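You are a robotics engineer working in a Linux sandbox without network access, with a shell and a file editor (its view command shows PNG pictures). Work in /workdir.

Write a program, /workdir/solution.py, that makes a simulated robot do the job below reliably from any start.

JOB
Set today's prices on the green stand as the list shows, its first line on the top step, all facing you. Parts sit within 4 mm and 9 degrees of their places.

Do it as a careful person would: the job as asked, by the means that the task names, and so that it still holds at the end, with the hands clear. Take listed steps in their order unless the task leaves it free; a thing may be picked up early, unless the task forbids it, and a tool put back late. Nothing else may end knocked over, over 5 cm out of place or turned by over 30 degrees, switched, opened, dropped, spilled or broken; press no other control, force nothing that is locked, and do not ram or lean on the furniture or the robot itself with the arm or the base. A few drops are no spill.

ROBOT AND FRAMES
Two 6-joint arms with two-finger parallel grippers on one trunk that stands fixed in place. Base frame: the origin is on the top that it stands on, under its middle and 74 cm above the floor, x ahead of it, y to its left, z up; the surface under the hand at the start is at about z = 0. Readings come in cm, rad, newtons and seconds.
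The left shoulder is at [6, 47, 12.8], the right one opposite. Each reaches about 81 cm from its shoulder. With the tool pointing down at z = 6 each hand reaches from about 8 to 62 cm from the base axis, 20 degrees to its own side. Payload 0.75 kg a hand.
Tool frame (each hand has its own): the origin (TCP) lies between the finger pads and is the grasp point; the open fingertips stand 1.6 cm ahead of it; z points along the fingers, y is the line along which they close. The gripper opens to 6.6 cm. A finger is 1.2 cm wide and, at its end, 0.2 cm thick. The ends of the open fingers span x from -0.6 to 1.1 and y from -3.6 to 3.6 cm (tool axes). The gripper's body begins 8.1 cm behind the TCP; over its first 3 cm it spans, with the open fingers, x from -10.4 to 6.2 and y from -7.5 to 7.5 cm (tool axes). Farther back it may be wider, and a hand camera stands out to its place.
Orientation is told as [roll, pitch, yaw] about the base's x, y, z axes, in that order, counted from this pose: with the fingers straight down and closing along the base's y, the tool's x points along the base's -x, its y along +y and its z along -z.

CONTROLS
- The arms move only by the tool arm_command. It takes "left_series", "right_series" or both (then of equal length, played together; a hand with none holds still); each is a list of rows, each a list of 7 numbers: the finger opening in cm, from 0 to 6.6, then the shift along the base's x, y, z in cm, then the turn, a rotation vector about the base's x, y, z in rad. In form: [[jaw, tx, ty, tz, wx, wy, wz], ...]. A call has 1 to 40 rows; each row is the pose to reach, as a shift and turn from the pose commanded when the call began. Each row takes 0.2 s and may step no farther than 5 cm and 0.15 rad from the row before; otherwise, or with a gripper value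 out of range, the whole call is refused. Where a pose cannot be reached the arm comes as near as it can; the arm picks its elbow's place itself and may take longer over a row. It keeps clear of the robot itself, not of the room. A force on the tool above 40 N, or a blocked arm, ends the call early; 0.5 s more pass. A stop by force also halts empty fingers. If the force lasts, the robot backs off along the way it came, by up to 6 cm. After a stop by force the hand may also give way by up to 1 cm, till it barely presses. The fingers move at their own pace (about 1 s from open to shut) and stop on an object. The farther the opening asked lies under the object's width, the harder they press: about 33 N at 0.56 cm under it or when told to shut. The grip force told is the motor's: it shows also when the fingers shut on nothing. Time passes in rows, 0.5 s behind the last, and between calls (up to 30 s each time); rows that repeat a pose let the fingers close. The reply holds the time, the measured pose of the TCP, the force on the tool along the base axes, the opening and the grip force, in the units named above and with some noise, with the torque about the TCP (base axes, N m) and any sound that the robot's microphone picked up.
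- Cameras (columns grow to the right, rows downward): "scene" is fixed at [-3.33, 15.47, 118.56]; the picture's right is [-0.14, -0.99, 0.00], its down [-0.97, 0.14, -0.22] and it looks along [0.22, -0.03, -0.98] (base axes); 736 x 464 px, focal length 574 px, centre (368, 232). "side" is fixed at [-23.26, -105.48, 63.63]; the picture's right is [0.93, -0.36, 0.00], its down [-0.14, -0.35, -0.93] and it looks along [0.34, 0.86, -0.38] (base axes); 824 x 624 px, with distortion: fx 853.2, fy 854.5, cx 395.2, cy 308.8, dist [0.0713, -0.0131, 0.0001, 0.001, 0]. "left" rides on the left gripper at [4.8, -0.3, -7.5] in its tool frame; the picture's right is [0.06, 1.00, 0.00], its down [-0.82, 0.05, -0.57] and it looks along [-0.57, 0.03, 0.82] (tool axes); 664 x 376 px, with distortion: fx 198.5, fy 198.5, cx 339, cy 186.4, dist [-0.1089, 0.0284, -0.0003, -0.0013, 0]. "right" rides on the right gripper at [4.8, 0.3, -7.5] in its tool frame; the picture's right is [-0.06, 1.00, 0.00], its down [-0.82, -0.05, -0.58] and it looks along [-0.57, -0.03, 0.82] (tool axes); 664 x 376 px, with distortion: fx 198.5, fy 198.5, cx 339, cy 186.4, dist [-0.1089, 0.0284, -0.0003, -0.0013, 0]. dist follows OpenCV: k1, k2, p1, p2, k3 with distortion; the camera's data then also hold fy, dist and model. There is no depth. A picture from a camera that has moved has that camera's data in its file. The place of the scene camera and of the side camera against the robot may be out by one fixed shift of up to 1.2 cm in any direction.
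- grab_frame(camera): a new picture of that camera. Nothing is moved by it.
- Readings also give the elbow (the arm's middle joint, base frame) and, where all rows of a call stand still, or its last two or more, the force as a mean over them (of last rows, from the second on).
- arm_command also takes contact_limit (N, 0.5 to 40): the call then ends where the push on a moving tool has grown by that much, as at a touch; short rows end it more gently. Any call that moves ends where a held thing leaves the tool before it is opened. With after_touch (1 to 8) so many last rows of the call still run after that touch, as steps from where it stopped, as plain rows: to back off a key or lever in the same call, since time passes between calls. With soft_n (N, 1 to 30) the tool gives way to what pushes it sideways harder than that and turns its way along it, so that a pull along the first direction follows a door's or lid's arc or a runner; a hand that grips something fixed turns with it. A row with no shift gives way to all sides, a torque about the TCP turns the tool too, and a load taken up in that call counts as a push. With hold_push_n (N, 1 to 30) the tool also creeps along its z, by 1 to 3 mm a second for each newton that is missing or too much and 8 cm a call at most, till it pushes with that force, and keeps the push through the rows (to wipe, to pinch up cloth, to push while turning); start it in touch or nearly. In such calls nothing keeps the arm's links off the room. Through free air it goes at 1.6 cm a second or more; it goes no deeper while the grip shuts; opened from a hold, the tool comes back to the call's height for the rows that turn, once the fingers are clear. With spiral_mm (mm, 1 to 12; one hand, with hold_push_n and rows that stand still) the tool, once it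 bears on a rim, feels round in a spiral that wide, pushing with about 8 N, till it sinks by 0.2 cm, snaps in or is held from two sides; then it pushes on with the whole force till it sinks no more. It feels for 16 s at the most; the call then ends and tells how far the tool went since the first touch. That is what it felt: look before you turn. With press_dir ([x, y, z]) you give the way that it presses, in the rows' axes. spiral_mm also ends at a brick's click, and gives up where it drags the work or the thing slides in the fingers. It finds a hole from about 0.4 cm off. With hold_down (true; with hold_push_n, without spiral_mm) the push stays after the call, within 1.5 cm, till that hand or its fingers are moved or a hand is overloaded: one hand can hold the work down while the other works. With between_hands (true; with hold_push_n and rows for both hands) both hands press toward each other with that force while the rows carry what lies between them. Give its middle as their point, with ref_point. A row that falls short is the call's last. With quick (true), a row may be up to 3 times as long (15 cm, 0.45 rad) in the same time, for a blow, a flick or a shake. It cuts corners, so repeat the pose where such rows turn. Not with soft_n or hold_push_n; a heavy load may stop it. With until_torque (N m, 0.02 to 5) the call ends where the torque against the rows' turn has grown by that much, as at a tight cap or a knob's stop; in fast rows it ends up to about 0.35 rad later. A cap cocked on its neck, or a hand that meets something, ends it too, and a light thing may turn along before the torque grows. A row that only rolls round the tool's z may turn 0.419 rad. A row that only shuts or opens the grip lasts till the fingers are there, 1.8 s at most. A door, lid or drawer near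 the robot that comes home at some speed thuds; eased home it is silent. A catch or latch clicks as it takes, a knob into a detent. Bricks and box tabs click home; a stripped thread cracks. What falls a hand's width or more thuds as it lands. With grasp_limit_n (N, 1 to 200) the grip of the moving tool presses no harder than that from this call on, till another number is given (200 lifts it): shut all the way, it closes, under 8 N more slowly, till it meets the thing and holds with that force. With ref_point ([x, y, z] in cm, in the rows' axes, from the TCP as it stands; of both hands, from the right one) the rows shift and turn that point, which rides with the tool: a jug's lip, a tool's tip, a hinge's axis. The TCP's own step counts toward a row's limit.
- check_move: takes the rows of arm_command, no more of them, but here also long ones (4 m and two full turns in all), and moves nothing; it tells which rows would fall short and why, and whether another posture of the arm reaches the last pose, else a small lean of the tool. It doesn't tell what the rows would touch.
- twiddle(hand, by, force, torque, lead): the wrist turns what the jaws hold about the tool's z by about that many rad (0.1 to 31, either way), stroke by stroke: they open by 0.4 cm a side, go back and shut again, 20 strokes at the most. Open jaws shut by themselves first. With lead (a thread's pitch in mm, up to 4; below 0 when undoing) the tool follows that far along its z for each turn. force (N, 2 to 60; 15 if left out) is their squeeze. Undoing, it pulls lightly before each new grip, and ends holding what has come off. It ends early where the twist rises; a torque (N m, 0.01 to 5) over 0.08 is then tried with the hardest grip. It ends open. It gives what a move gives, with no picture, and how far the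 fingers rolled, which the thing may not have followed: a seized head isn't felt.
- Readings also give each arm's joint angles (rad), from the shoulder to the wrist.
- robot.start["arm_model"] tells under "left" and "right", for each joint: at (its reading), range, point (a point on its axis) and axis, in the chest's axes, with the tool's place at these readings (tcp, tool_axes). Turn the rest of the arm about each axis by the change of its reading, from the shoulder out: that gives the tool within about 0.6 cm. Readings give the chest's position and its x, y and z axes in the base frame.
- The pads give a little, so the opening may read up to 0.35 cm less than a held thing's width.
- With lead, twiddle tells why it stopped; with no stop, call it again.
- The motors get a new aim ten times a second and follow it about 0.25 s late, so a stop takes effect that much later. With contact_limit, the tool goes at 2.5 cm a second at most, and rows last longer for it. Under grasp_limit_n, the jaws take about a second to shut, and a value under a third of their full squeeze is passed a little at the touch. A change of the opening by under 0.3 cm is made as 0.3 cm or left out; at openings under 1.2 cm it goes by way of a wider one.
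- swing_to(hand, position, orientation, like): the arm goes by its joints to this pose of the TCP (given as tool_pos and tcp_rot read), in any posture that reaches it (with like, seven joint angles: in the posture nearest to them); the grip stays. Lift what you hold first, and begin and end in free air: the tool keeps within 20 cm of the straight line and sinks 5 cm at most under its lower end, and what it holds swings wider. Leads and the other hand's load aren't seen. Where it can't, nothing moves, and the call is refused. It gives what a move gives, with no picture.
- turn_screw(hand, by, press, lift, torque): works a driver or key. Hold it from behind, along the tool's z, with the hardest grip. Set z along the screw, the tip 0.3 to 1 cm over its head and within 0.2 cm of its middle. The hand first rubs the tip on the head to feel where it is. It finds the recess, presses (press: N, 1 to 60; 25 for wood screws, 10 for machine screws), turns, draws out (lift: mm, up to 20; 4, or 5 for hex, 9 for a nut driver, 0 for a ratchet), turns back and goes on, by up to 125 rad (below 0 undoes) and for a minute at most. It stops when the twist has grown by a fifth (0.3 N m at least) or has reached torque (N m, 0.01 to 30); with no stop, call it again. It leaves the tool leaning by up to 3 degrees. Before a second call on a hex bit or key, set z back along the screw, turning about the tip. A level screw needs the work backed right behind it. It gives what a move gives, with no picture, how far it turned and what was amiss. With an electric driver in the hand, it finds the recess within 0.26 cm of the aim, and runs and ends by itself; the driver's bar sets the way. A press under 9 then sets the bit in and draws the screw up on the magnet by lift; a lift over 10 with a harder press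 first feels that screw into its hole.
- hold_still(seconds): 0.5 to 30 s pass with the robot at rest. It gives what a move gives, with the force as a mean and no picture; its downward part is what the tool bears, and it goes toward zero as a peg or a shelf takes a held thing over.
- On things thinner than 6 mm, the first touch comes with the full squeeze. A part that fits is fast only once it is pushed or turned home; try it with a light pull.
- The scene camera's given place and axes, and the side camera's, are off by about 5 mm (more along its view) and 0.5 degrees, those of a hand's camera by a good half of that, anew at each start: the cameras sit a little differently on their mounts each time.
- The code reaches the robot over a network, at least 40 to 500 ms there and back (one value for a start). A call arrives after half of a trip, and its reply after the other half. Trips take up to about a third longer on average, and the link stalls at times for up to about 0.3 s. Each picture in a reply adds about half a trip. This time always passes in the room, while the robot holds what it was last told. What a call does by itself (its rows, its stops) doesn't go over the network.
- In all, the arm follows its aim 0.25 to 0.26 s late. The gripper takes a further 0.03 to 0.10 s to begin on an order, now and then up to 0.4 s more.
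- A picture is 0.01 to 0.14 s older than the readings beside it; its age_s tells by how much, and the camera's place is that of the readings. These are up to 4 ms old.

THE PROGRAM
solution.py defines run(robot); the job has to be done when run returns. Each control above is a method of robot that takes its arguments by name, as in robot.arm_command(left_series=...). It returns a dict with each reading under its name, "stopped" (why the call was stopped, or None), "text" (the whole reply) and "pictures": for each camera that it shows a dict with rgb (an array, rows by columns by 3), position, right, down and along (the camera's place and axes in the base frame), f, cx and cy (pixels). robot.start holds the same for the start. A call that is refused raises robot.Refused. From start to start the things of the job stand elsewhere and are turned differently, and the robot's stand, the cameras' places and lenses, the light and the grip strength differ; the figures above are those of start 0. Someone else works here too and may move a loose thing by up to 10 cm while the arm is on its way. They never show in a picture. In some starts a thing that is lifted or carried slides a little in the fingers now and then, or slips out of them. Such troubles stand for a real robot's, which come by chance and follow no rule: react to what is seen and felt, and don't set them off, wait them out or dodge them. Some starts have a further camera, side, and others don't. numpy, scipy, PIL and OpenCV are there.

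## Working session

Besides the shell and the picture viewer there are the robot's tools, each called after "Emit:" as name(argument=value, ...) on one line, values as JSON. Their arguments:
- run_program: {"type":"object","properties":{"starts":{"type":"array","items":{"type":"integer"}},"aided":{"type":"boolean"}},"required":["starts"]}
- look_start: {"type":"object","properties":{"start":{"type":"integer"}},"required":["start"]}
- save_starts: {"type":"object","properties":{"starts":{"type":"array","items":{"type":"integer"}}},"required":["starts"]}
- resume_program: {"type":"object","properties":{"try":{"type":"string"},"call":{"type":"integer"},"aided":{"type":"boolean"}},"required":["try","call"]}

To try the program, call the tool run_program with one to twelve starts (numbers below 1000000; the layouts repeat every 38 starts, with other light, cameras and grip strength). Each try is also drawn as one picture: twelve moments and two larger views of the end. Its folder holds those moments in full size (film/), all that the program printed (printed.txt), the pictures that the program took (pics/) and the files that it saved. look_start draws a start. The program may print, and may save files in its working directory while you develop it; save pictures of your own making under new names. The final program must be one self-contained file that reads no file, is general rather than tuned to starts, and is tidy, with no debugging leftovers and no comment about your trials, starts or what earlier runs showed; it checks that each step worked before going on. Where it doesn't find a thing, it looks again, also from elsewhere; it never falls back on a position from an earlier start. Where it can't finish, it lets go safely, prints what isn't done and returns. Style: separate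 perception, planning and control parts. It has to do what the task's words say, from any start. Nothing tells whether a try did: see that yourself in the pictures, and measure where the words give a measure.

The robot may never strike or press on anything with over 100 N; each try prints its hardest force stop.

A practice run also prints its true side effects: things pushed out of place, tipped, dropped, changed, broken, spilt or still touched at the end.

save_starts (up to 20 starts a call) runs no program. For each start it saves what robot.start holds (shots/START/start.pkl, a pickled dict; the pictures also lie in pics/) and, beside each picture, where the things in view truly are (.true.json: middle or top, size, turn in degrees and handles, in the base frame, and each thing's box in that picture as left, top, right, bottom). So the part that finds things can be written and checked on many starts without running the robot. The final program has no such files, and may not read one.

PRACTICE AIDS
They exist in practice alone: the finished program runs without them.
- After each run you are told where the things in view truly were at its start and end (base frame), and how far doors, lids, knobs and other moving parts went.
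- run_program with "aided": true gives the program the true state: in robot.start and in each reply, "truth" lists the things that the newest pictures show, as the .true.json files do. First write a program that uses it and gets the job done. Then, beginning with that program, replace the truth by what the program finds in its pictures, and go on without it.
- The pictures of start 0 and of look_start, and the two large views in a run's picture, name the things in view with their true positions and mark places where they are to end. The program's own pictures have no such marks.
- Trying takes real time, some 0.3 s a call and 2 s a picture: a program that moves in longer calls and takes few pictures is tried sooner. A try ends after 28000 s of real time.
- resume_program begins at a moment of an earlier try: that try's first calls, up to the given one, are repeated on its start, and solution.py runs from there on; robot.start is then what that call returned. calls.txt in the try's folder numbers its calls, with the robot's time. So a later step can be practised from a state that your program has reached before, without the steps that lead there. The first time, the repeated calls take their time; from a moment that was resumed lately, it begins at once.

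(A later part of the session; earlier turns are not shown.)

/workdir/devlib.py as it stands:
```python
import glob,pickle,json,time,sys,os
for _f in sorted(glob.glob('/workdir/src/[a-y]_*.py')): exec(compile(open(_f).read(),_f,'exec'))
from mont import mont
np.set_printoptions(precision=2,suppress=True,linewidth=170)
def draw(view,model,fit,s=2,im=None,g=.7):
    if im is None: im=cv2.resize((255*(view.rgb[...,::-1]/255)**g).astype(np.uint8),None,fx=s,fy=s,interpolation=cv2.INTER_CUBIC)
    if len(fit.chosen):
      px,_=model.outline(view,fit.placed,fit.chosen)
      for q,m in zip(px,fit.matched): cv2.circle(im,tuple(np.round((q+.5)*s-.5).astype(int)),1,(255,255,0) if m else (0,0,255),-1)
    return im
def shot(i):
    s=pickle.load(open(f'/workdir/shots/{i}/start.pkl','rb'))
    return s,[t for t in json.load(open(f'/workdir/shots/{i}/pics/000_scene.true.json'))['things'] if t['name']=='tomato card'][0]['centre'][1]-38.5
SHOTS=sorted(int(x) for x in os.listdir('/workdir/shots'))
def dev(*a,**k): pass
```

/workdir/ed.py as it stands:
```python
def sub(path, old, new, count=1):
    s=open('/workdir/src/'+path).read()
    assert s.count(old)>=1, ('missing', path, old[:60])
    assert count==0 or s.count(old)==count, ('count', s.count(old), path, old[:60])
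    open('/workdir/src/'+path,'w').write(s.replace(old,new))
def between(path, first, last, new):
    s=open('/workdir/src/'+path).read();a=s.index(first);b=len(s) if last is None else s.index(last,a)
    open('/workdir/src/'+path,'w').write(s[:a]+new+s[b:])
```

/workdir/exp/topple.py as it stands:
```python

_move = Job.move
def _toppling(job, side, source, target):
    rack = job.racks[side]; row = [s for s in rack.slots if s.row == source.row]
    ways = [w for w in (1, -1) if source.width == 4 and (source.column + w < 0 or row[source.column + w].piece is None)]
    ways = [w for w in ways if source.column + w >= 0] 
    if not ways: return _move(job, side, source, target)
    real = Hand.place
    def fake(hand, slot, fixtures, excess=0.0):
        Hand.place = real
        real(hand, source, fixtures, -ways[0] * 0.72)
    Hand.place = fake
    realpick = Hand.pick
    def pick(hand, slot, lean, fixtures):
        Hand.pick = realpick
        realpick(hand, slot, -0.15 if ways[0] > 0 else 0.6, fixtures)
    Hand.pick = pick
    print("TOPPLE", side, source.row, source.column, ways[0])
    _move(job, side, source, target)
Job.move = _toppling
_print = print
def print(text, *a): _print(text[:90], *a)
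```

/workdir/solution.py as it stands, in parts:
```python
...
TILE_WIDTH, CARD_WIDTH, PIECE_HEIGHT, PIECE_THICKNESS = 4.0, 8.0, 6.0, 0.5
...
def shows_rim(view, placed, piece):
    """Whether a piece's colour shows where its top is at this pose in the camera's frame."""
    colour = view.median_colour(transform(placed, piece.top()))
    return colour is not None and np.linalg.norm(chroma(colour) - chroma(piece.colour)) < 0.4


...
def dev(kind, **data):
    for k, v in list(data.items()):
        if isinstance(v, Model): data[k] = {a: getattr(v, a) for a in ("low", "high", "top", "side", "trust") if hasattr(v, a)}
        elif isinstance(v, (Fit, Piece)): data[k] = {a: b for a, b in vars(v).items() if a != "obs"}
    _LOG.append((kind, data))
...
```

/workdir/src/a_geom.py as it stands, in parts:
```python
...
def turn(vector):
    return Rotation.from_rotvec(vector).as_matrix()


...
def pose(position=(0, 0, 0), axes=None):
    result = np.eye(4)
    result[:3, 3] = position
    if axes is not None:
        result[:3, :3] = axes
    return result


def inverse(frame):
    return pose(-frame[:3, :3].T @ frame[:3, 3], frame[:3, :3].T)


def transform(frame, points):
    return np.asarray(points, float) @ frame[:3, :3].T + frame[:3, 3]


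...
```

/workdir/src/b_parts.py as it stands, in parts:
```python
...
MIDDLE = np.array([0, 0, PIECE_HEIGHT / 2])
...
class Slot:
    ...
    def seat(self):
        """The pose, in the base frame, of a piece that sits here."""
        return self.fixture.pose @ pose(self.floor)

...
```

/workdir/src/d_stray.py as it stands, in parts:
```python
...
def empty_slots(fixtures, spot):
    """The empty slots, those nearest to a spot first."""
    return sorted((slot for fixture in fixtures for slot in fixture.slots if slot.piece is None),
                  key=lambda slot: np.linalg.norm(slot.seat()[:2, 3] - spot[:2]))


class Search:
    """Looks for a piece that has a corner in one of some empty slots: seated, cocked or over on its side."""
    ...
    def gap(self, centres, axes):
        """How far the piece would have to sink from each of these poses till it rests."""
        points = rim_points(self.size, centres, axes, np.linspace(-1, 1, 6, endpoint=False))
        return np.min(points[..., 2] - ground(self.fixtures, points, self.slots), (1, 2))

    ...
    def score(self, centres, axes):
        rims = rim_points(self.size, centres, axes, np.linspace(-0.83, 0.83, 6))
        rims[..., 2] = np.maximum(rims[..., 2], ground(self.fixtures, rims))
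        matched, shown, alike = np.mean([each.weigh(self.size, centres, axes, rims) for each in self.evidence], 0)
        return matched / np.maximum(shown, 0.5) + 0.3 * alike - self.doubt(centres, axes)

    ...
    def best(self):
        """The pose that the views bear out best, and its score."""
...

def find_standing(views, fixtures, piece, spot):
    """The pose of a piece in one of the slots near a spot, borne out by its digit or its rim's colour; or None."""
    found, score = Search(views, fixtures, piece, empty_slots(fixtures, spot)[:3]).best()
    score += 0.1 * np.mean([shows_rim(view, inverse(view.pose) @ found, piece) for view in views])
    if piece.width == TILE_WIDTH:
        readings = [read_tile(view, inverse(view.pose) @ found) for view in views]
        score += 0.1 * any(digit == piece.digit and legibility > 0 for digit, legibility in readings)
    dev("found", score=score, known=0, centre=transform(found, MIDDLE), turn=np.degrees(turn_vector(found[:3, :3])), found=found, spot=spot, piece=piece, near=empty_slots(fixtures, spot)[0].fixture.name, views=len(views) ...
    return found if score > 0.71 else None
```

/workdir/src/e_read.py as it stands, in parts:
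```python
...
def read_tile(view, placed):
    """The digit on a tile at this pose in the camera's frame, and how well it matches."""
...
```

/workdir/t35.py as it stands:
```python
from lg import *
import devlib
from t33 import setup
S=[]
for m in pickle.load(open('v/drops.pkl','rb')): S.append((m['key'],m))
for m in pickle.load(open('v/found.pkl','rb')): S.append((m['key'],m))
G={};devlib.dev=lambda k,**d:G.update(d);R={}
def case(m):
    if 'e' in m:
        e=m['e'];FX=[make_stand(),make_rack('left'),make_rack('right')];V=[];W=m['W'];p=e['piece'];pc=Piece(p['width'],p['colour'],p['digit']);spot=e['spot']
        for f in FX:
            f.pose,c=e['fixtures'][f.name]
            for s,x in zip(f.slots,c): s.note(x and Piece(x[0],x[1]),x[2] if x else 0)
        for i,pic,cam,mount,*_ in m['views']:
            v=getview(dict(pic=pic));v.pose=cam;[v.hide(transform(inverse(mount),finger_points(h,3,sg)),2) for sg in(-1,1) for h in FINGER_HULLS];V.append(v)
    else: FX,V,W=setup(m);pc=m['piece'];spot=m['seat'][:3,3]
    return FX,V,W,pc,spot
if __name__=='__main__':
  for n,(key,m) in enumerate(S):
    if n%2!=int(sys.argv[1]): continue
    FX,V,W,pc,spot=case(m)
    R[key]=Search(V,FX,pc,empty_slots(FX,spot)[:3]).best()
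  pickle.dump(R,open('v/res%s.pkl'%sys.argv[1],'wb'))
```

```bash
cd /workdir && grep -n -A32 "^def read_tile" src/e_read.py; grep -n -B1 -A22 "^def read_digit\|^def classify" src/e_read.py; cat > e2.py <<'E'
from ed import sub, between
between('d_stray.py','        """What speaks against these poses','    def score(', '''        """What speaks against these poses: floating, toppling, or a lowest corner that is in none of the slots."""
        floating = np.clip(np.abs(self.gap(centres, axes)) - 0.2, 0, 1.5)
        toppling = np.maximum(-axes[:, 2, 2], 0) + np.maximum(0.92 - axes[:, 0, 0], 0)
        lowest = centres - np.einsum("nij,nj->ni", axes, np.sign(axes[:, 2]) * self.size * [0, 0.5, 0.5])
        beyond = [np.abs(transform(inverse(slot.seat()), lowest)) - [0.45, slot.width / 2 + 0.4, 0.7]
                  for slot in self.slots]
        return 0.1 * floating + 3 * toppling + 0.3 * np.maximum(beyond, 0).sum(-1).min(0)

''')
E
python e2.py; cat > t43.py <<'E'
from t35 import *
R={}
for n,(key,m) in enumerate(S):
    if n%2!=int(sys.argv[1]): continue
    FX,V,W,pc,spot=case(m)
    t0=time.time();r=find_standing(V,FX,pc,spot);t=m['t'];Q=W@G['found'];e=transform(Q,MIDDLE)-t['centre'];tilt=np.degrees(np.arccos(Q[2,2]));good=np.abs(e).max()<.4 and abs(tilt-t['tilt'])<7
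    tag='%.2f'%G['score']+'C'*(pc.width==8)
    if t['tilt']>45 and r is None and np.abs(e).max()>.7: print('L'+tag[1:],end=' ')
    elif good and r is not None and tilt<45: print('U'+tag[1:],end=' ')
    else:
        print('\n',key,tag,'accepted' if r is not None else 'missed',e.round(2),'tilt %.0f/%d'%(tilt,t['tilt']),'%.0fs'%(time.time()-t0))
        if tilt>45 and pc.width==4:
            for f in (G['found'],G['found']@pose(2*MIDDLE,turn([np.pi,0,0]))):
                print('     ',pc.digit,[(d,round(float(l),2)) for d,l in [read_tile(v,inverse(v.pose)@f) for v in V]],np.linalg.norm((f[:3,3]-spot)[:2]).round(1))
E
(python t43.py 0 > o1.txt & python t43.py 1 > o2.txt; wait); cat o1.txt o2.txt
```

```text
144:def read_tile(view, placed):
145-    """The digit on a tile at this pose in the camera's frame, and how well it matches."""
146-    across, down = np.moveaxis(GLYPH_GRID * DIGIT_HEIGHT, -1, 0)
147-    face = np.stack([np.full_like(across, -PIECE_THICKNESS / 2), -across, DIGIT_MIDDLE - down], -1)
148-    pixels = view.project(transform(placed, face))
149-    facing = -unit(inverse(placed)[:3, 3] - [0, 0, DIGIT_MIDDLE])[0]
150-    if facing < 0.17 or view.shows(pixels, 0).mean() < 0.93:
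151-        return None, 0.0
152-    return read_digit(darkness(view.colours(pixels), 11))
153-
154-
155-def bare_colour(view, fixture):
156-    """The colour that the tops of a fixture's steps have in a view."""
157-    placed = inverse(view.pose) @ fixture.pose
158-    spots = np.array([slot.mouth + [x, y, 0] for slot in fixture.slots for x in (-1.1, 1.1) for y in (-1.5, 0, 1.5)])
159-    eye = inverse(placed)[:3, 3]
160-    in_sight = fixture.model().cast(eye, unit(spots - eye))[0] > np.linalg.norm(spots - eye, axis=1) - 0.1
161-    return view.median_colour(transform(placed, spots[in_sight]))
162-
163-
164-def read_card(view, slot):
165-    """Note a card by its rim's colour, as seen from above. A slot is empty if its dark mouth and bare wood show."""
166-    placed, top = inverse(view.pose) @ slot.seat(), Piece(CARD_WIDTH).top()
167-    eye = inverse(placed)[:3, 3] - [0, 0, PIECE_HEIGHT]
168-    rim, mouth = (view.median_colour(transform(placed, top - [0, 0, drop])) for drop in (0, PIECE_HEIGHT - slot.depth))
169-    wood = bare_colour(view, slot.fixture)
170-    if any(colour is None for colour in (rim, mouth, wood)) or abs(eye[0]) > 0.5 * eye[2]:
171-        return
172-    unlike_rack = np.linalg.norm(chroma(rim) - np.linspace(chroma(WHITE), chroma(wood), 10), axis=1).min()
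173-    dev("rim", colour=rim, apart=float(unlike_rack), mouth=float(mouth.sum() / wood.sum()), row=slot.row, name=slot.fixture.name)  # DEV
174-    empty = unlike_rack < 0.25 and mouth.sum() < 0.95 * wood.sum()
175-    slot.note(None if empty else Piece(CARD_WIDTH, rim, legibility=1.0), trust=1.0)
176-
33-
34:def read_digit(patch):
35-    """The digit in a patch sampled on GLYPH_GRID and how well it matches (0 when in doubt)."""
36-    scores = np.array([cv2.matchTemplate(patch, glyph, cv2.TM_CCOEFF_NORMED).max() for glyph in GLYPHS])
37-    second, best = np.argsort(scores)[-2:]
38-    sure = scores[best] > max(LEGIBLE, scores[second] + CLEAR_LEAD)
39-    return int(best), float(scores[best]) * sure
40-
41-
42-def hue(colour):
43-    return float(cv2.cvtColor(np.float32([[colour]]), cv2.COLOR_RGB2HSV)[0, 0, 0])
44-
45-
46-def hue_gap(first, second):
47-    """How far apart two colours are on a wheel with one step each to red, orange, yellow, green and violet."""
48-    first, second = np.interp([hue(first), hue(second)], [0, 24, 50, 100, 290, 360], range(6))
49-    return abs((first - second + 2.5) % 5 - 2.5)
50-
51-
52-class Line:
53-    """One line of the list: its three digits, its picture's colour and where it lies in the view."""
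54-
55-    def __init__(self, digits, score, origin, axes):
56-        self.digits, self.score, self.origin, self.axes = digits, score, origin, axes
U.76 L.64 U.95 U.96 U.95 U.86 L.53 U.95 U.79C U.91 U.91 U.85C L.53 L.50 U.02 U.92 L.64 
 013_start33:597 0.73 accepted [0.1  0.88 0.51] tilt 73/105 3s
      2 [(None, 0.0), (3, 0.0), (3, 0.0), (None, 0.0)] 0.7
      2 [(None, 0.0), (1, 0.0), (1, 0.0), (None, 0.0)] 6.4
L.71 
 013_start34:732 0.88 accepted [0.   0.04 0.12] tilt 74/106 3s
      4 [(None, 0.0), (4, 0.0), (4, 0.0), (None, 0.0)] 7.1
      4 [(None, 0.0), (4, 0.93), (4, 0.91), (None, 0.0)] 1.4
L.64 U.89C U.93 U.82C L.45C U.95 L.55 L.55C U.87 U.91 U.91 U.91 U.81C L.63 L.49 
 014_start37:2233 0.76 accepted [0.28 0.06 0.4 ] tilt 9/10 3s
U.95 
 014_start37:2316 0.73 accepted [-1.08  1.38  1.86] tilt 14/90 4s
U.73C U.90 U.92 
 014_start49:1405 0.92 accepted [ 0.08 -0.06  0.22] tilt 78/106 3s
      1 [(None, 0.0), (None, 0.0), (None, 0.0), (None, 0.0)] 7.1
      1 [(None, 0.0), (None, 0.0), (None, 0.0), (None, 0.0)] 1.2
L.52C L.43C U.80C L.53 L.57 L.55 L.48 L.37 
 014_start69:1157 0.97 accepted [ 0.05  0.08 -0.03] tilt 76/75 4s
      0 [(None, 0.0), (0, 0.95), (0, 0.92), (None, 0.0)] 2.5
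      0 [(None, 0.0), (6, 0.0), (None, 0.0), (None, 0.0)] 3.3

 014_start69:1213 0.87 accepted [ 5.14 -5.48  0.93] tilt 74/1 4s
      1 [(None, 0.0), (0, 0.94), (0, 0.93), (None, 0.0)] 5.6
      1 [(6, 0.0), (6, 0.0), (6, 0.0), (None, 0.0)] 9.5
U.90 L.51C U.93 U.95 U.92 U.91 
 014_start77:739 0.99 accepted [-0.01 -0.06  0.1 ] tilt 74/75 4s
      5 [(None, 0.0), (5, 0.96), (None, 0.0), (None, 0.0)] 2.4
      5 [(None, 0.0), (6, 0.0), (None, 0.0), (None, 0.0)] 3.3

 014_start77:876 0.80C accepted [ 0.14 -0.08  0.56] tilt 7/0 4s

 014_start77:1210 1.02 accepted [-0.03 -0.05  0.05] tilt 73/72 4s
      0 [(None, 0.0), (0, 0.96), (None, 0.0), (None, 0.0)] 1.9
      0 [(None, 0.0), (6, 0.0), (None, 0.0), (None, 0.0)] 3.8
U.93 L.54 U.93 
 014_start77:1732 0.52 missed [ 0.11 -1.65  0.74] tilt 33/10 4s
U.77C U.94 U.89C U.92 L.46C U.95 U.96 U.98 U.96 U.87 U.98 L.56 U.81 L.61 L.59 U.87C L.58 L.54C U.78C L.71 U.00 U.91 U.87 U.84C U.91 U.97 L.52C L.63C U.93 U.93 U.90 
 014_start37:782 0.69 missed [ 5.12 10.16  2.68] tilt 47/0 3s
      0 [(None, 0.0), (None, 0.0), (None, 0.0), (None, 0.0)] 5.2
      0 [(None, 0.0), (None, 0.0), (7, 0.0), (None, 0.0)] 9.5
U.84C L.50 U.83 U.89 L.70 L.71 U.82C U.02 
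 014_start49:1392 0.91 accepted [ 0.07 -0.08  0.22] tilt 78/106 3s
      1 [(None, 0.0), (None, 0.0), (None, 0.0), (None, 0.0)] 7.1
      1 [(None, 0.0), (None, 0.0), (None, 0.0), (None, 0.0)] 1.3

 014_start49:1418 0.86 accepted [ 0.04 -0.07  0.16] tilt 77/106 3s
      1 [(None, 0.0), (None, 0.0), (None, 0.0), (None, 0.0)] 7.4
      1 [(None, 0.0), (None, 0.0), (None, 0.0), (None, 0.0)] 2.2
L.41C U.78 L.50 L.60 L.55 U.92 L.47 
 014_start69:1144 0.98 accepted [-0.04  0.09  0.01] tilt 75/75 4s
      0 [(None, 0.0), (0, 0.94), (0, 0.92), (None, 0.0)] 2.0
      0 [(None, 0.0), (6, 0.0), (None, 0.0), (None, 0.0)] 3.8

 014_start69:1170 1.00 accepted [-0.03  0.06  0.04] tilt 75/75 4s
      0 [(None, 0.0), (0, 0.96), (0, 0.96), (None, 0.0)] 2.9
      0 [(None, 0.0), (6, 0.0), (6, 0.0), (None, 0.0)] 4.1

 014_start69:1226 0.85 accepted [ 5.14 -5.49  0.96] tilt 74/1 4s
      1 [(None, 0.0), (None, 0.0), (0, 0.94), (None, 0.0)] 5.8
      1 [(6, 0.0), (6, 0.0), (6, 0.0), (None, 0.0)] 9.7
L.55C L.55C 
 014_start69:1535 0.84 accepted [-0.04 -5.62 -0.23] tilt 75/1 4s
      5 [(None, 0.0), (None, 0.0), (0, 0.93), (None, 0.0)] 2.6
      5 [(None, 0.0), (6, 0.0), (6, 0.0), (None, 0.0)] 8.4
U.83C U.95 
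 014_start77:726 0.98 accepted [-0.01 -0.05  0.08] tilt 75/75 4s
      5 [(None, 0.0), (5, 0.96), (None, 0.0), (None, 0.0)] 2.9
      5 [(None, 0.0), (6, 0.0), (6, 0.0), (None, 0.0)] 2.9

 014_start77:752 1.04 accepted [-0.   -0.03  0.08] tilt 74/75 4s
      5 [(None, 0.0), (5, 0.97), (None, 0.0), (None, 0.0)] 3.2
      5 [(None, 0.0), (6, 0.0), (6, 0.0), (None, 0.0)] 3.7

 014_start77:1197 1.02 accepted [-0.03 -0.05  0.06] tilt 74/72 3s
      0 [(None, 0.0), (0, 0.95), (None, 0.0), (None, 0.0)] 2.0
      0 [(None, 0.0), (6, 0.0), (None, 0.0), (None, 0.0)] 3.8

 014_start77:1223 0.99 accepted [-0.05 -0.07  0.09] tilt 73/72 3s
      0 [(0, 0.0), (0, 0.95), (None, 0.0), (None, 0.0)] 2.6
      0 [(8, 0.0), (6, 0.0), (None, 0.0), (None, 0.0)] 4.3
L.58 L.57 U.86 U.93 
```

```bash
cd /workdir && cat > e3.py <<'E'
from ed import sub, between
between('d_stray.py','def find_standing(','    dev("found"', '''def digit_support(views, piece, standing):
    """What the views read on a tile at this pose: its own digit speaks for the pose, another one against it."""
    readings = [read_tile(view, inverse(view.pose) @ standing) for view in views if piece.width == TILE_WIDTH]
    digits = {digit for digit, legibility in readings if legibility}
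    return 0.1 if piece.digit in digits else -0.3 if digits else 0.0


def find_standing(views, fixtures, piece, spot):
    """The pose of a piece in one of the slots near a spot, borne out by its digit or its rim's colour; or None.

    The digit tells which end is the foot; failing that, it is the lower end or the one nearer to the spot.
    """
    found, score = Search(views, fixtures, piece, empty_slots(fixtures, spot)[:3]).best()
    found = max(found, found @ pose(2 * MIDDLE, turn([np.pi, 0, 0])),
                key=lambda way: (digit_support(views, piece, way), way[2, 2] - np.linalg.norm(way[:2, 3] - spot[:2])))
    score += digit_support(views, piece, found)
    score += 0.1 * np.mean([shows_rim(view, inverse(view.pose) @ found, piece) for view in views])
''')
sub('d_stray.py','return found if score > 0.71 else None','return found if score > 0.72 and found[2, 2] > -0.4 else None')
E
python e3.py; sed -i 's/if tilt>45 and pc.width==4:/if 0:/; s/ and tilt<45: print(.U.+tag/: print("US"[int(tilt>45)]+tag/' t43.py; cat src/[a-z]_*.py exp/topple.py > solution.py; (python t43.py 0 > o1.txt & python t43.py 1 > o2.txt; wait); cat o1.txt o2.txt
```

```text
U.76 L.64 U.95 U.96 U.95 U.86 L.53 U.95 U.79C U.91 U.91 U.85C L.53 L.50 U.02 U.92 L.64 
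 013_start33:597 0.73 accepted [0.1  0.88 0.51] tilt 73/105 4s
L.71 S.98 L.64 U.89C U.93 U.82C L.45C U.95 L.55 L.55C U.87 U.91 U.91 U.91 U.81C L.63 L.49 
 014_start37:2233 0.76 accepted [0.28 0.06 0.4 ] tilt 9/10 4s
U.95 
 014_start37:2316 0.73 accepted [-1.08  1.38  1.86] tilt 14/90 4s
U.73C U.90 U.92 S.84 L.50C L.43C U.80C L.53 L.57 L.55 L.48 L.37 S.97 
 014_start69:1213 0.95 accepted [ 5.14 -5.48  0.93] tilt 106/1 4s
U.90 L.51C U.93 U.95 U.92 U.91 S.99 
 014_start77:876 0.80C accepted [ 0.14 -0.08  0.56] tilt 7/0 4s
S.02 U.93 L.54 U.93 
 014_start77:1732 0.52 missed [ 0.11 -1.65  0.74] tilt 33/10 4s
U.77C U.94 U.89C U.92 L.46C U.95 U.96 U.98 U.96 U.87 U.98 L.56 U.81 L.51 L.59 U.87C L.53 L.54C U.78C L.71 U.00 U.91 U.87 U.84C U.91 U.97 L.52C L.63C U.93 U.93 U.90 
 014_start37:782 0.69 missed [ 5.12 10.16  2.68] tilt 47/0 4s
U.84C L.50 U.83 U.89 L.70 L.71 U.82C U.02 S.84 S.81 L.41C U.78 L.50 L.60 L.55 U.92 L.47 S.98 S.00 
 014_start69:1226 0.92 accepted [ 5.14 -5.49  0.96] tilt 106/1 4s
L.55C L.55C 
 014_start69:1535 0.91 accepted [-0.04 -5.62 -0.23] tilt 105/1 4s
U.83C U.95 S.98 S.04 S.02 S.99 L.58 L.57 U.86 U.93 
```

Emit:
run_program(starts=[2,31], aided=true)

```text
start 2: the program ran to its end; ended at 1244 s after 956 calls; force stops 0; side effects: none; picture: runs/020_start2/film.png
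truly, at the start (base frame, cm): tomato card middle [26.2, 38.5, 5.7], turned -90.0 degrees; number one tile middle [21.0, 31.5, 4.5], turned -90.0 degrees; number two tile middle [15.8, -16.5, 3.3], turned -90.0 degrees; number five tile middle [21.0, 26.5, 4.5], turned -90.0 degrees; aubergine card middle [26.2, -28.5, 5.7], turned -90.0 degrees; number one tile middle [21.0, -16.5, 4.5], turned -90.0 degrees; number four tile middle [15.8, 31.5, 3.3], turned -90.0 degrees; number zero tile middle [15.8, 26.5, 3.3], turned -90.0 degrees; carrot card middle [21.0, 38.5, 4.5], turned -90.0 degrees; number zero tile middle [15.8, -21.5, 3.3], turned -90.0 degrees; number seven tile middle [31.4, -21.5, 6.9], turned -90.0 degrees; number five tile middle [26.2, -16.5, 5.7], turned -90.0 degrees; lime card middle [21.0, -28.5, 4.5], turned -90.0 degrees; number zero tile middle [26.2, -21.5, 5.7], turned -90.0 degrees; number eight tile middle [26.2, 31.5, 5.7], turned -90.0 degrees; number zero tile middle [31.4, -16.5, 6.9], turned -90.0 degrees
truly, at the end (base frame, cm): tomato card middle [31.8, 13.6, 10.0], turned -90.0 degrees; number one tile middle [32.0, 5.4, 10.0], turned -90.0 degrees; number two tile middle [12.3, -19.1, 0.9], turned 0.0 degrees; number five tile middle [21.4, -5.3, 5.6], turned -90.0 degrees; aubergine card middle [26.6, 13.5, 7.8], turned -90.0 degrees; number one tile middle [26.5, 5.5, 7.8], turned -90.0 degrees; number four tile middle [26.6, -0.1, 7.8], turned -90.0 degrees; number zero tile middle [21.3, 5.6, 5.6], turned -90.0 degrees; carrot card middle [21.4, 13.6, 5.6], turned -90.0 degrees; number zero tile middle [16.2, -5.3, 3.4], turned -90.0 degrees; number seven tile middle [21.2, 0.0, 5.6], turned -90.0 degrees; number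 five tile middle [31.8, -5.3, 10.0], turned -90.0 degrees; lime card middle [16.2, 13.5, 3.4], turned -90.0 degrees; number zero tile middle [16.2, 5.5, 3.4], turned -90.0 degrees; number eight tile middle [16.2, -0.1, 3.4], turned -90.0 degrees; number zero tile middle [26.6, -6.3, 8.0], turned -90.0 degrees
TOPPLE right 0 1 1
A step failed: the fingers did not close on the piece in slot 2 of step 1 of the right rac
A step failed: the piece is not seen to sit in slot 2 of step 1 of the right rack.
TOPPLE left 0 1 1
A step failed: the left arm was stopped: out of reach.
TOPPLE right 3 0 1
A step failed: the piece is not seen to sit in slot 1 of step 4 of the right rack.
TOPPLE right 0 0 1
A step failed: the piece is not seen to sit in slot 1 of step 1 of the right rack.
A step failed: the lost piece is not seen standing where the fingers could take it.
TOPPLE right 2 0 1
A step failed: the piece is not seen to sit in slot 1 of step 3 of the right rack.
TOPPLE left 1 1 1
A step failed: the piece is not seen to sit in slot 2 of step 2 of the left rack.
Not done: slot 3 of step 4 of the green stand is empty.
cpu 123

start 31: the program ran to its end; ended at 1881 s after 1167 calls; force stops 0; side effects: none; picture: runs/020_start31/film.png
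truly, at the start (base frame, cm): tomato card middle [26.2, 28.5, 5.7], turned -90.0 degrees; number one tile middle [21.0, 21.5, 4.5], turned -90.0 degrees; number two tile middle [15.8, -26.5, 3.3], turned -90.0 degrees; number five tile middle [21.0, 16.5, 4.5], turned -90.0 degrees; aubergine card middle [26.2, -38.5, 5.7], turned -90.0 degrees; number one tile middle [21.0, -26.5, 4.5], turned -90.0 degrees; number four tile middle [15.8, 21.5, 3.3], turned -90.0 degrees; number zero tile middle [15.8, 16.5, 3.3], turned -90.0 degrees; carrot card middle [21.0, 28.5, 4.5], turned -90.0 degrees; number zero tile middle [15.8, -31.5, 3.3], turned -90.0 degrees; number seven tile middle [31.4, -31.5, 6.9], turned -90.0 degrees; number five tile middle [26.2, -26.5, 5.7], turned -90.0 degrees; lime card middle [21.0, -38.5, 4.5], turned -90.0 degrees; number zero tile middle [26.2, -31.5, 5.7], turned -90.0 degrees; number eight tile middle [26.2, 21.5, 5.7], turned -90.0 degrees; number zero tile middle [31.4, -26.5, 6.9], turned -90.0 degrees
truly, at the end (base frame, cm): tomato card middle [31.8, 3.5, 10.0], turned -90.0 degrees; number one tile middle [26.6, -3.9, 8.4], turned -90.0 degrees; number two tile middle [31.7, -10.2, 10.0], turned -90.0 degrees; number five tile middle [21.3, -15.2, 5.6], turned -90.0 degrees; aubergine card middle [26.6, 3.4, 7.8], turned -90.0 degrees; number one tile middle [31.8, -4.5, 10.0], turned -90.0 degrees; number four tile middle [26.8, -10.0, 9.0], turned -90.0 degrees; number zero tile middle [16.1, -4.4, 3.4], turned -90.0 degrees; carrot card middle [21.4, 3.6, 5.6], turned -90.0 degrees; number zero tile middle [21.4, -4.6, 5.6], turned -90.0 degrees; number seven tile middle [21.4, -10.2, 5.6], turned -90.0 degrees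; number five tile middle [31.7, -15.4, 10.0], turned -90.0 degrees; lime card middle [16.3, 3.6, 3.4], turned -90.0 degrees; number zero tile middle [16.3, -15.4, 3.4], turned -90.0 degrees; number eight tile middle [16.2, -10.1, 3.4], turned -90.0 degrees; number zero tile middle [26.7, -16.4, 8.1], turned -90.0 degrees
TOPPLE right 0 1 1
A step failed: the right arm was stopped: out of reach.
TOPPLE left 0 1 1
A step failed: the piece is not seen to sit in slot 2 of step 1 of the left rack.
A step failed: the piece is not seen to sit in slot 2 of step 1 of the left rack.
A step failed: the piece does not go into slot 3 of step 3 of the green stand.
TOPPLE left 1 1 1
A step failed: the piece is not seen to sit in slot 2 of step 2 of the left rack.
TOPPLE right 3 0 1
A step failed: the piece is not seen to sit in slot 1 of step 4 of the right rack.
TOPPLE right 0 0 1
A step failed: the piece is not seen to sit in slot 1 of step 1 of the right rack.
TOPPLE right 2 0 1
A step failed: the piece is not seen to sit in slot 1 of step 3 of the right rack.
The prices are set.
cpu 128
```

```bash
cd /workdir && cat show.py; for r in 020_start2 020_start31; do echo == $r; python lg.py $r 0 99999 move trouble found seated stands grasp | cut -c1-150 | grep -v "grasp inward=0.0" | sed 's/known=0 //; s/ near=.*//' ; done
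```

```text
"""show.py cols w h RUN:i ... -> raw pictures"""
from lg import *
C={};ims=[]
for a in sys.argv[4:]:
    r,i=a.split(':');L=C.setdefault(r,None) or load(r);C[r]=L
    ims.append(draw(getview(L[int(i)][1]),None,Fit(None),1,g=.8))
cv2.imwrite('v/a.png',mont(ims,*map(int,sys.argv[1:4])))
== 020_start2
52 move side=right src=(1, 2) dst=(0, 0) lean=24.0
130 stands lean=-0.04 corners=2 step=[0.04 0.   0.  ]
131 seated ok=True
132 move side=right src=(2, 1) dst=(0, 1) lean=6.0
264 stands lean=0.0 corners=2 step=[-0.07 -0.    0.  ]
265 seated ok=True
267 move side=left src=(2, 1) dst=(0, 2) lean=6.0
380 stands lean=0.0 corners=2 step=[ 0.04 -0.   -0.  ]
381 seated ok=True
383 move side=right src=(0, 1) dst=(0, 3) lean=6.0
467 stands lean=0.0 corners=1 step=[ 0.16  0.01 -0.  ]
468 seated ok=True
479 move side=right src=(0, 1) dst=(0, 3) lean=6.0
499 trouble text=the fingers did not close on the piece in slot 2 of step 1 of the right rack
515 found score=0.68 centre=[ 15.71 -27.7    3.66] turn=[55.31 -8.62  4.5 ] spot=[ 16.07 -20.85   5.76]
528 found score=0.71 centre=[ 15.64 -27.93   3.74] turn=[51.42 -9.28  3.89] spot=[ 15.97 -20.84   0.3 ]
541 found score=1.07 centre=[ 15.95 -24.62   3.27] turn=[108.48  -0.28  -1.35] spot=[ 14.02 -20.85   3.03]
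549 move side=right src=(0, 1) dst=(0, 3) lean=-75.48
627 stands lean=0.0 corners=0 step=[-0. -0.  0.]
628 stands lean=-0.04 corners=0 step=[ 0. -0.  0.]
629 stands lean=0.04 corners=0 step=[-0.04 -0.    0.  ]
630 stands lean=0.07 corners=0 step=[-0. -0.  0.]
631 seated ok=False
632 trouble text=the piece is not seen to sit in slot 2 of step 1 of the right rack
648 found score=1.04 centre=[ 15.98 -22.22   3.2 ] turn=[70.54  0.93 -0.43] spot=[ 16.08 -22.84   8.34]
656 move side=right src=(0, 1) dst=(0, 3) lean=-31.84
734 stands lean=0.0 corners=1 step=[-0.15 -0.    0.  ]
735 seated ok=True
746 move side=right src=(0, 1) dst=(0, 3) lean=7.72
845 stands lean=0.0 corners=1 step=[ 0. -0. -0.]
846 seated ok=True
848 move side=left src=(1, 0) dst=(1, 3) lean=9.0
940 stands lean=0.0 corners=2 step=[ 0.01 -0.01  0.  ]
941 seated ok=True
943 move side=right src=(3, 1) dst=(1, 2) lean=6.0
1049 stands lean=0.0 corners=1 step=[-0.12 -0.    0.  ]
1050 seated ok=True
1052 move side=left src=(0, 0) dst=(1, 1) lean=6.0
1130 stands lean=0.0 corners=2 step=[ 0.07 -0.   -0.  ]
1131 seated ok=True
1132 move side=left src=(1, 2) dst=(1, 0) lean=12.0
1210 stands lean=0.0 corners=2 step=[ 0.03 -0.01  0.  ]
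1211 seated ok=True
1213 move side=right src=(2, 2) dst=(2, 0) lean=36.0
1303 stands lean=0.0 corners=2 step=[-0.04 -0.01 -0.  ]
1304 seated ok=True
1305 move side=right src=(1, 0) dst=(2, 1) lean=21.0
1388 stands lean=0.0 corners=1 step=[-0.03 -0.    0.  ]
1389 seated ok=True
1391 move side=left src=(0, 1) dst=(2, 2) lean=6.0
1453 trouble text=the left arm was stopped: out of reach
1508 stands lean=0.0 corners=2 step=[-0.01  0.    0.  ]
1509 seated ok=True
1517 move side=left src=(0, 1) dst=(2, 2) lean=6.0
1588 stands lean=0.0 corners=2 step=[ 0.01 -0.   -0.  ]
1589 seated ok=True
1591 move side=right src=(3, 0) dst=(2, 3) lean=6.0
1669 seated ok=False
1670 trouble text=the piece is not seen to sit in slot 1 of step 4 of the right rack
1686 found score=1.01 centre=[ 31.56 -19.48   6.83] turn=[108.18  -0.28  -0.84] spot=[ 31.57 -18.23  12.5 ]
1694 move side=right src=(3, 0) dst=(2, 3) lean=-75.13
1778 stands lean=0.0 corners=1 step=[-0.31 -0.01  0.  ]
1779 seated ok=True
1790 move side=right src=(3, 0) dst=(2, 3) lean=10.01
1881 stands lean=0.0 corners=1 step=[-0.31 -0.01  0.  ]
1882 seated ok=True
1883 move side=right src=(0, 0) dst=(3, 2) lean=18.0
1955 seated ok=False
1956 trouble text=the piece is not seen to sit in slot 1 of step 1 of the right rack
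1972 found score=0.46 centre=[ 15.78 -24.75   3.79] turn=[65.67 -4.5  -0.34] spot=[ 15.52 -18.59   8.87]
1985 found score=0.58 centre=[ 15.89 -23.48   3.64] turn=[55.14 -2.7  -1.29] spot=[ 15.99 -15.83   0.3 ]
1998 found score=0.49 centre=[ 15.75 -23.9    3.9 ] turn=[63.57 -4.7   6.46] spot=[ 13.75 -17.21   4.59]
1999 trouble text=the lost piece is not seen standing where the fingers could take it
2000 move side=right src=(2, 0) dst=(3, 3) lean=6.0
2065 seated ok=False
2066 trouble text=the piece is not seen to sit in slot 1 of step 3 of the right rack
2082 found score=0.99 centre=[ 26.41 -16.42   5.49] turn=[76.04  1.49  0.22] spot=[ 26.3  -18.26  11.43]
2090 move side=right src=(2, 0) dst=(3, 3) lean=-38.17
2168 stands lean=0.0 corners=0 step=[ 0. -0. -0.]
2169 stands lean=-0.04 corners=1 step=[ 0.08  0.   -0.  ]
2170 seated ok=True
2181 move side=right src=(2, 0) dst=(3, 3) lean=10.01
2272 stands lean=0.0 corners=2 step=[ 0.03 -0.   -0.  ]
2273 seated ok=True
2275 move side=left src=(1, 1) dst=(3, 1) lean=6.0
2346 stands lean=0.0 corners=2 step=[ 0.17 -1.12 -0.06]
2347 stands lean=-0.04 corners=2 step=[ 0.2  -1.08 -0.06]
2348 stands lean=0.04 corners=2 step=[ 0.2  -0.8  -0.12]
2349 stands lean=0.07 corners=2 step=[ 0.2  -0.8  -0.12]
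2350 seated ok=False
2351 trouble text=the piece is not seen to sit in slot 2 of step 2 of the left rack
2367 found score=1.0 centre=[21.42 32.27  4.3 ] turn=[-74.5    0.5    0.31] spot=[21.25 33.77 10.5 ]
2375 move side=left src=(1, 1) dst=(3, 1) lean=-36.41
2440 stands lean=0.0 corners=2 step=[ 0.58  0.08 -0.25]
2441 stands lean=-0.04 corners=0 step=[ 0. -0. -0.]
2442 stands lean=0.04 corners=1 step=[ 0.07 -0.   -0.  ]
2443 seated ok=True
2454 move side=left src=(1, 1) dst=(3, 1) lean=10.01
2538 stands lean=0.0 corners=1 step=[ 0.03 -0.    0.  ]
2539 seated ok=True
2540 move side=left src=(2, 2) dst=(3, 0) lean=12.0
2625 stands lean=0.0 corners=2 step=[ 0.03 -0.01  0.  ]
2626 seated ok=True
== 020_start31
46 move side=left src=(2, 1) dst=(0, 2) lean=21.0
156 stands lean=0.0 corners=1 step=[ 0.04 -0.01  0.  ]
157 seated ok=True
158 move side=left src=(0, 0) dst=(0, 1) lean=6.0
318 stands lean=0.0 corners=2 step=[ 0.04 -0.01  0.  ]
319 seated ok=True
321 move side=right src=(1, 2) dst=(0, 0) lean=12.0
405 stands lean=0.0 corners=2 step=[ 0.05  0.   -0.  ]
406 seated ok=True
407 move side=right src=(2, 1) dst=(0, 3) lean=6.0
491 stands lean=0.0 corners=2 step=[-0.06 -0.01 -0.  ]
492 seated ok=True
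494 move side=left src=(1, 0) dst=(1, 3) lean=39.0
585 stands lean=0.0 corners=2 step=[ 0.11 -0.01 -0.  ]
586 seated ok=True
587 move side=left src=(1, 2) dst=(1, 0) lean=12.0
679 stands lean=0.0 corners=2 step=[ 0.04 -0.01  0.  ]
680 seated ok=True
682 move side=right src=(0, 1) dst=(1, 1) lean=6.0
750 trouble text=the right arm was stopped: out of reach
805 stands lean=0.0 corners=2 step=[ 0. -0. -0.]
806 seated ok=True
814 move side=right src=(0, 1) dst=(1, 1) lean=6.0
885 stands lean=0.0 corners=2 step=[-0.07 -0.    0.  ]
886 seated ok=True
887 move side=right src=(3, 1) dst=(1, 2) lean=6.0
975 stands lean=0.0 corners=2 step=[-0.08 -0.01  0.  ]
976 seated ok=True
978 move side=left src=(0, 1) dst=(2, 2) lean=33.0
1043 seated ok=False
1044 trouble text=the piece is not seen to sit in slot 2 of step 1 of the left rack
1060 found score=0.99 centre=[16.56 24.39  3.22] turn=[-107.76   -0.89    1.59] spot=[16.57 22.97  9.66]
1068 move side=left src=(0, 1) dst=(2, 2) lean=-74.64
1152 seated ok=False
1153 trouble text=the piece is not seen to sit in slot 2 of step 1 of the left rack
1169 found score=1.03 centre=[16.55 24.38  3.31] turn=[-108.39    0.43    0.07] spot=[16.77 22.17  8.42]
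1177 move side=left src=(0, 1) dst=(2, 2) lean=-75.38
1256 stands lean=0.0 corners=0 step=[-0. -0.  0.]
1257 stands lean=-0.04 corners=0 step=[-0.07  0.    0.  ]
1258 stands lean=0.04 corners=1 step=[ 0.08 -0.   -0.  ]
1259 seated ok=True
1270 move side=left src=(0, 1) dst=(2, 2) lean=30.14
1772 trouble text=the piece does not go into slot 3 of step 3 of the green stand
1820 stands lean=0.0 corners=2 step=[ 0.24 -1.05 -0.08]
1821 stands lean=-0.04 corners=2 step=[ 0.28 -1.05 -0.06]
1822 stands lean=-0.07 corners=2 step=[ 0.04 -0.02  0.  ]
1823 seated ok=True
1831 move side=left src=(0, 1) dst=(2, 2) lean=34.72
1929 stands lean=0.0 corners=1 step=[-0.01  0.01 -0.  ]
1930 seated ok=True
1931 move side=left src=(1, 1) dst=(2, 1) lean=21.0
1996 stands lean=0.0 corners=2 step=[ 0.05 -1.34 -0.  ]
1997 stands lean=-0.04 corners=1 step=[ 0.04 -0.98  0.  ]
1998 stands lean=0.04 corners=2 step=[ 0.2  -0.35 -0.22]
1999 stands lean=-0.07 corners=1 step=[ 0.02 -0.98  0.  ]
2000 seated ok=False
2001 trouble text=the piece is not seen to sit in slot 2 of step 2 of the left rack
2017 found score=0.99 centre=[21.79 21.22  4.23] turn=[-74.41   0.86   0.22] spot=[21.66 22.88 11.32]
2025 move side=left src=(1, 1) dst=(2, 1) lean=-36.3
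2114 stands lean=0.0 corners=2 step=[ 0.54  0.05 -0.24]
2115 stands lean=-0.04 corners=2 step=[ 0.54 -0.   -0.24]
2116 stands lean=0.04 corners=1 step=[ 0.04 -0.   -0.  ]
2117 seated ok=True
2128 move side=left src=(1, 1) dst=(2, 1) lean=25.01
2246 stands lean=0.0 corners=1 step=[ 0.24 -0.02  0.  ]
2247 seated ok=True
2249 move side=right src=(2, 2) dst=(2, 0) lean=12.0
2327 stands lean=0.0 corners=2 step=[-0.02 -0.01  0.  ]
2328 seated ok=True
2329 move side=right src=(3, 0) dst=(2, 3) lean=6.0
2411 seated ok=False
2412 trouble text=the piece is not seen to sit in slot 1 of step 4 of the right rack
2428 found score=1.03 centre=[ 32.29 -31.23   6.84] turn=[107.11  -0.11  -0.81] spot=[ 32.35 -29.56  12.87]
2436 move side=right src=(3, 0) dst=(2, 3) lean=-73.9
2501 stands lean=0.0 corners=1 step=[-0.12 -0.01  0.  ]
2502 seated ok=True
2513 move side=right src=(3, 0) dst=(2, 3) lean=10.01
2667 stands lean=0.0 corners=1 step=[-0.12 -0.01  0.  ]
2668 seated ok=True
2670 move side=left src=(2, 2) dst=(3, 0) lean=12.0
2741 stands lean=0.0 corners=2 step=[-0.01 -0.    0.  ]
2742 seated ok=True
2744 move side=right src=(1, 0) dst=(3, 1) lean=6.0
2822 stands lean=0.0 corners=2 step=[ 0.03 -0.   -0.  ]
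2823 seated ok=True
2824 move side=right src=(0, 0) dst=(3, 2) lean=6.0
2895 seated ok=False
2896 trouble text=the piece is not seen to sit in slot 1 of step 1 of the right rack
2912 found score=1.04 centre=[ 16.69 -28.16   3.08] turn=[75.48  0.69  1.2 ] spot=[ 16.46 -29.77   9.65]
2920 move side=right src=(0, 0) dst=(3, 2) lean=-37.53
3028 stands lean=0.0 corners=2 step=[-0.12 -0.01  0.  ]
3029 seated ok=True
3040 move side=right src=(0, 0) dst=(3, 2) lean=10.01
3118 stands lean=0.0 corners=1 step=[-0.12 -0.01  0.  ]
3119 seated ok=True
3120 move side=right src=(2, 0) dst=(3, 3) lean=6.0
3191 seated ok=False
3192 trouble text=the piece is not seen to sit in slot 1 of step 3 of the right rack
3208 found score=1.04 centre=[ 27.11 -28.11   5.46] turn=[75.65  1.53  0.79] spot=[ 27.18 -29.86  11.5 ]
3216 move side=right src=(2, 0) dst=(3, 3) lean=-37.73
3287 stands lean=0.0 corners=2 step=[ 0.04 -0.   -0.  ]
3288 seated ok=True
3299 move side=right src=(2, 0) dst=(3, 3) lean=10.01
3370 stands lean=0.0 corners=1 step=[-0.08 -0.01  0.  ]
3371 seated ok=True
```

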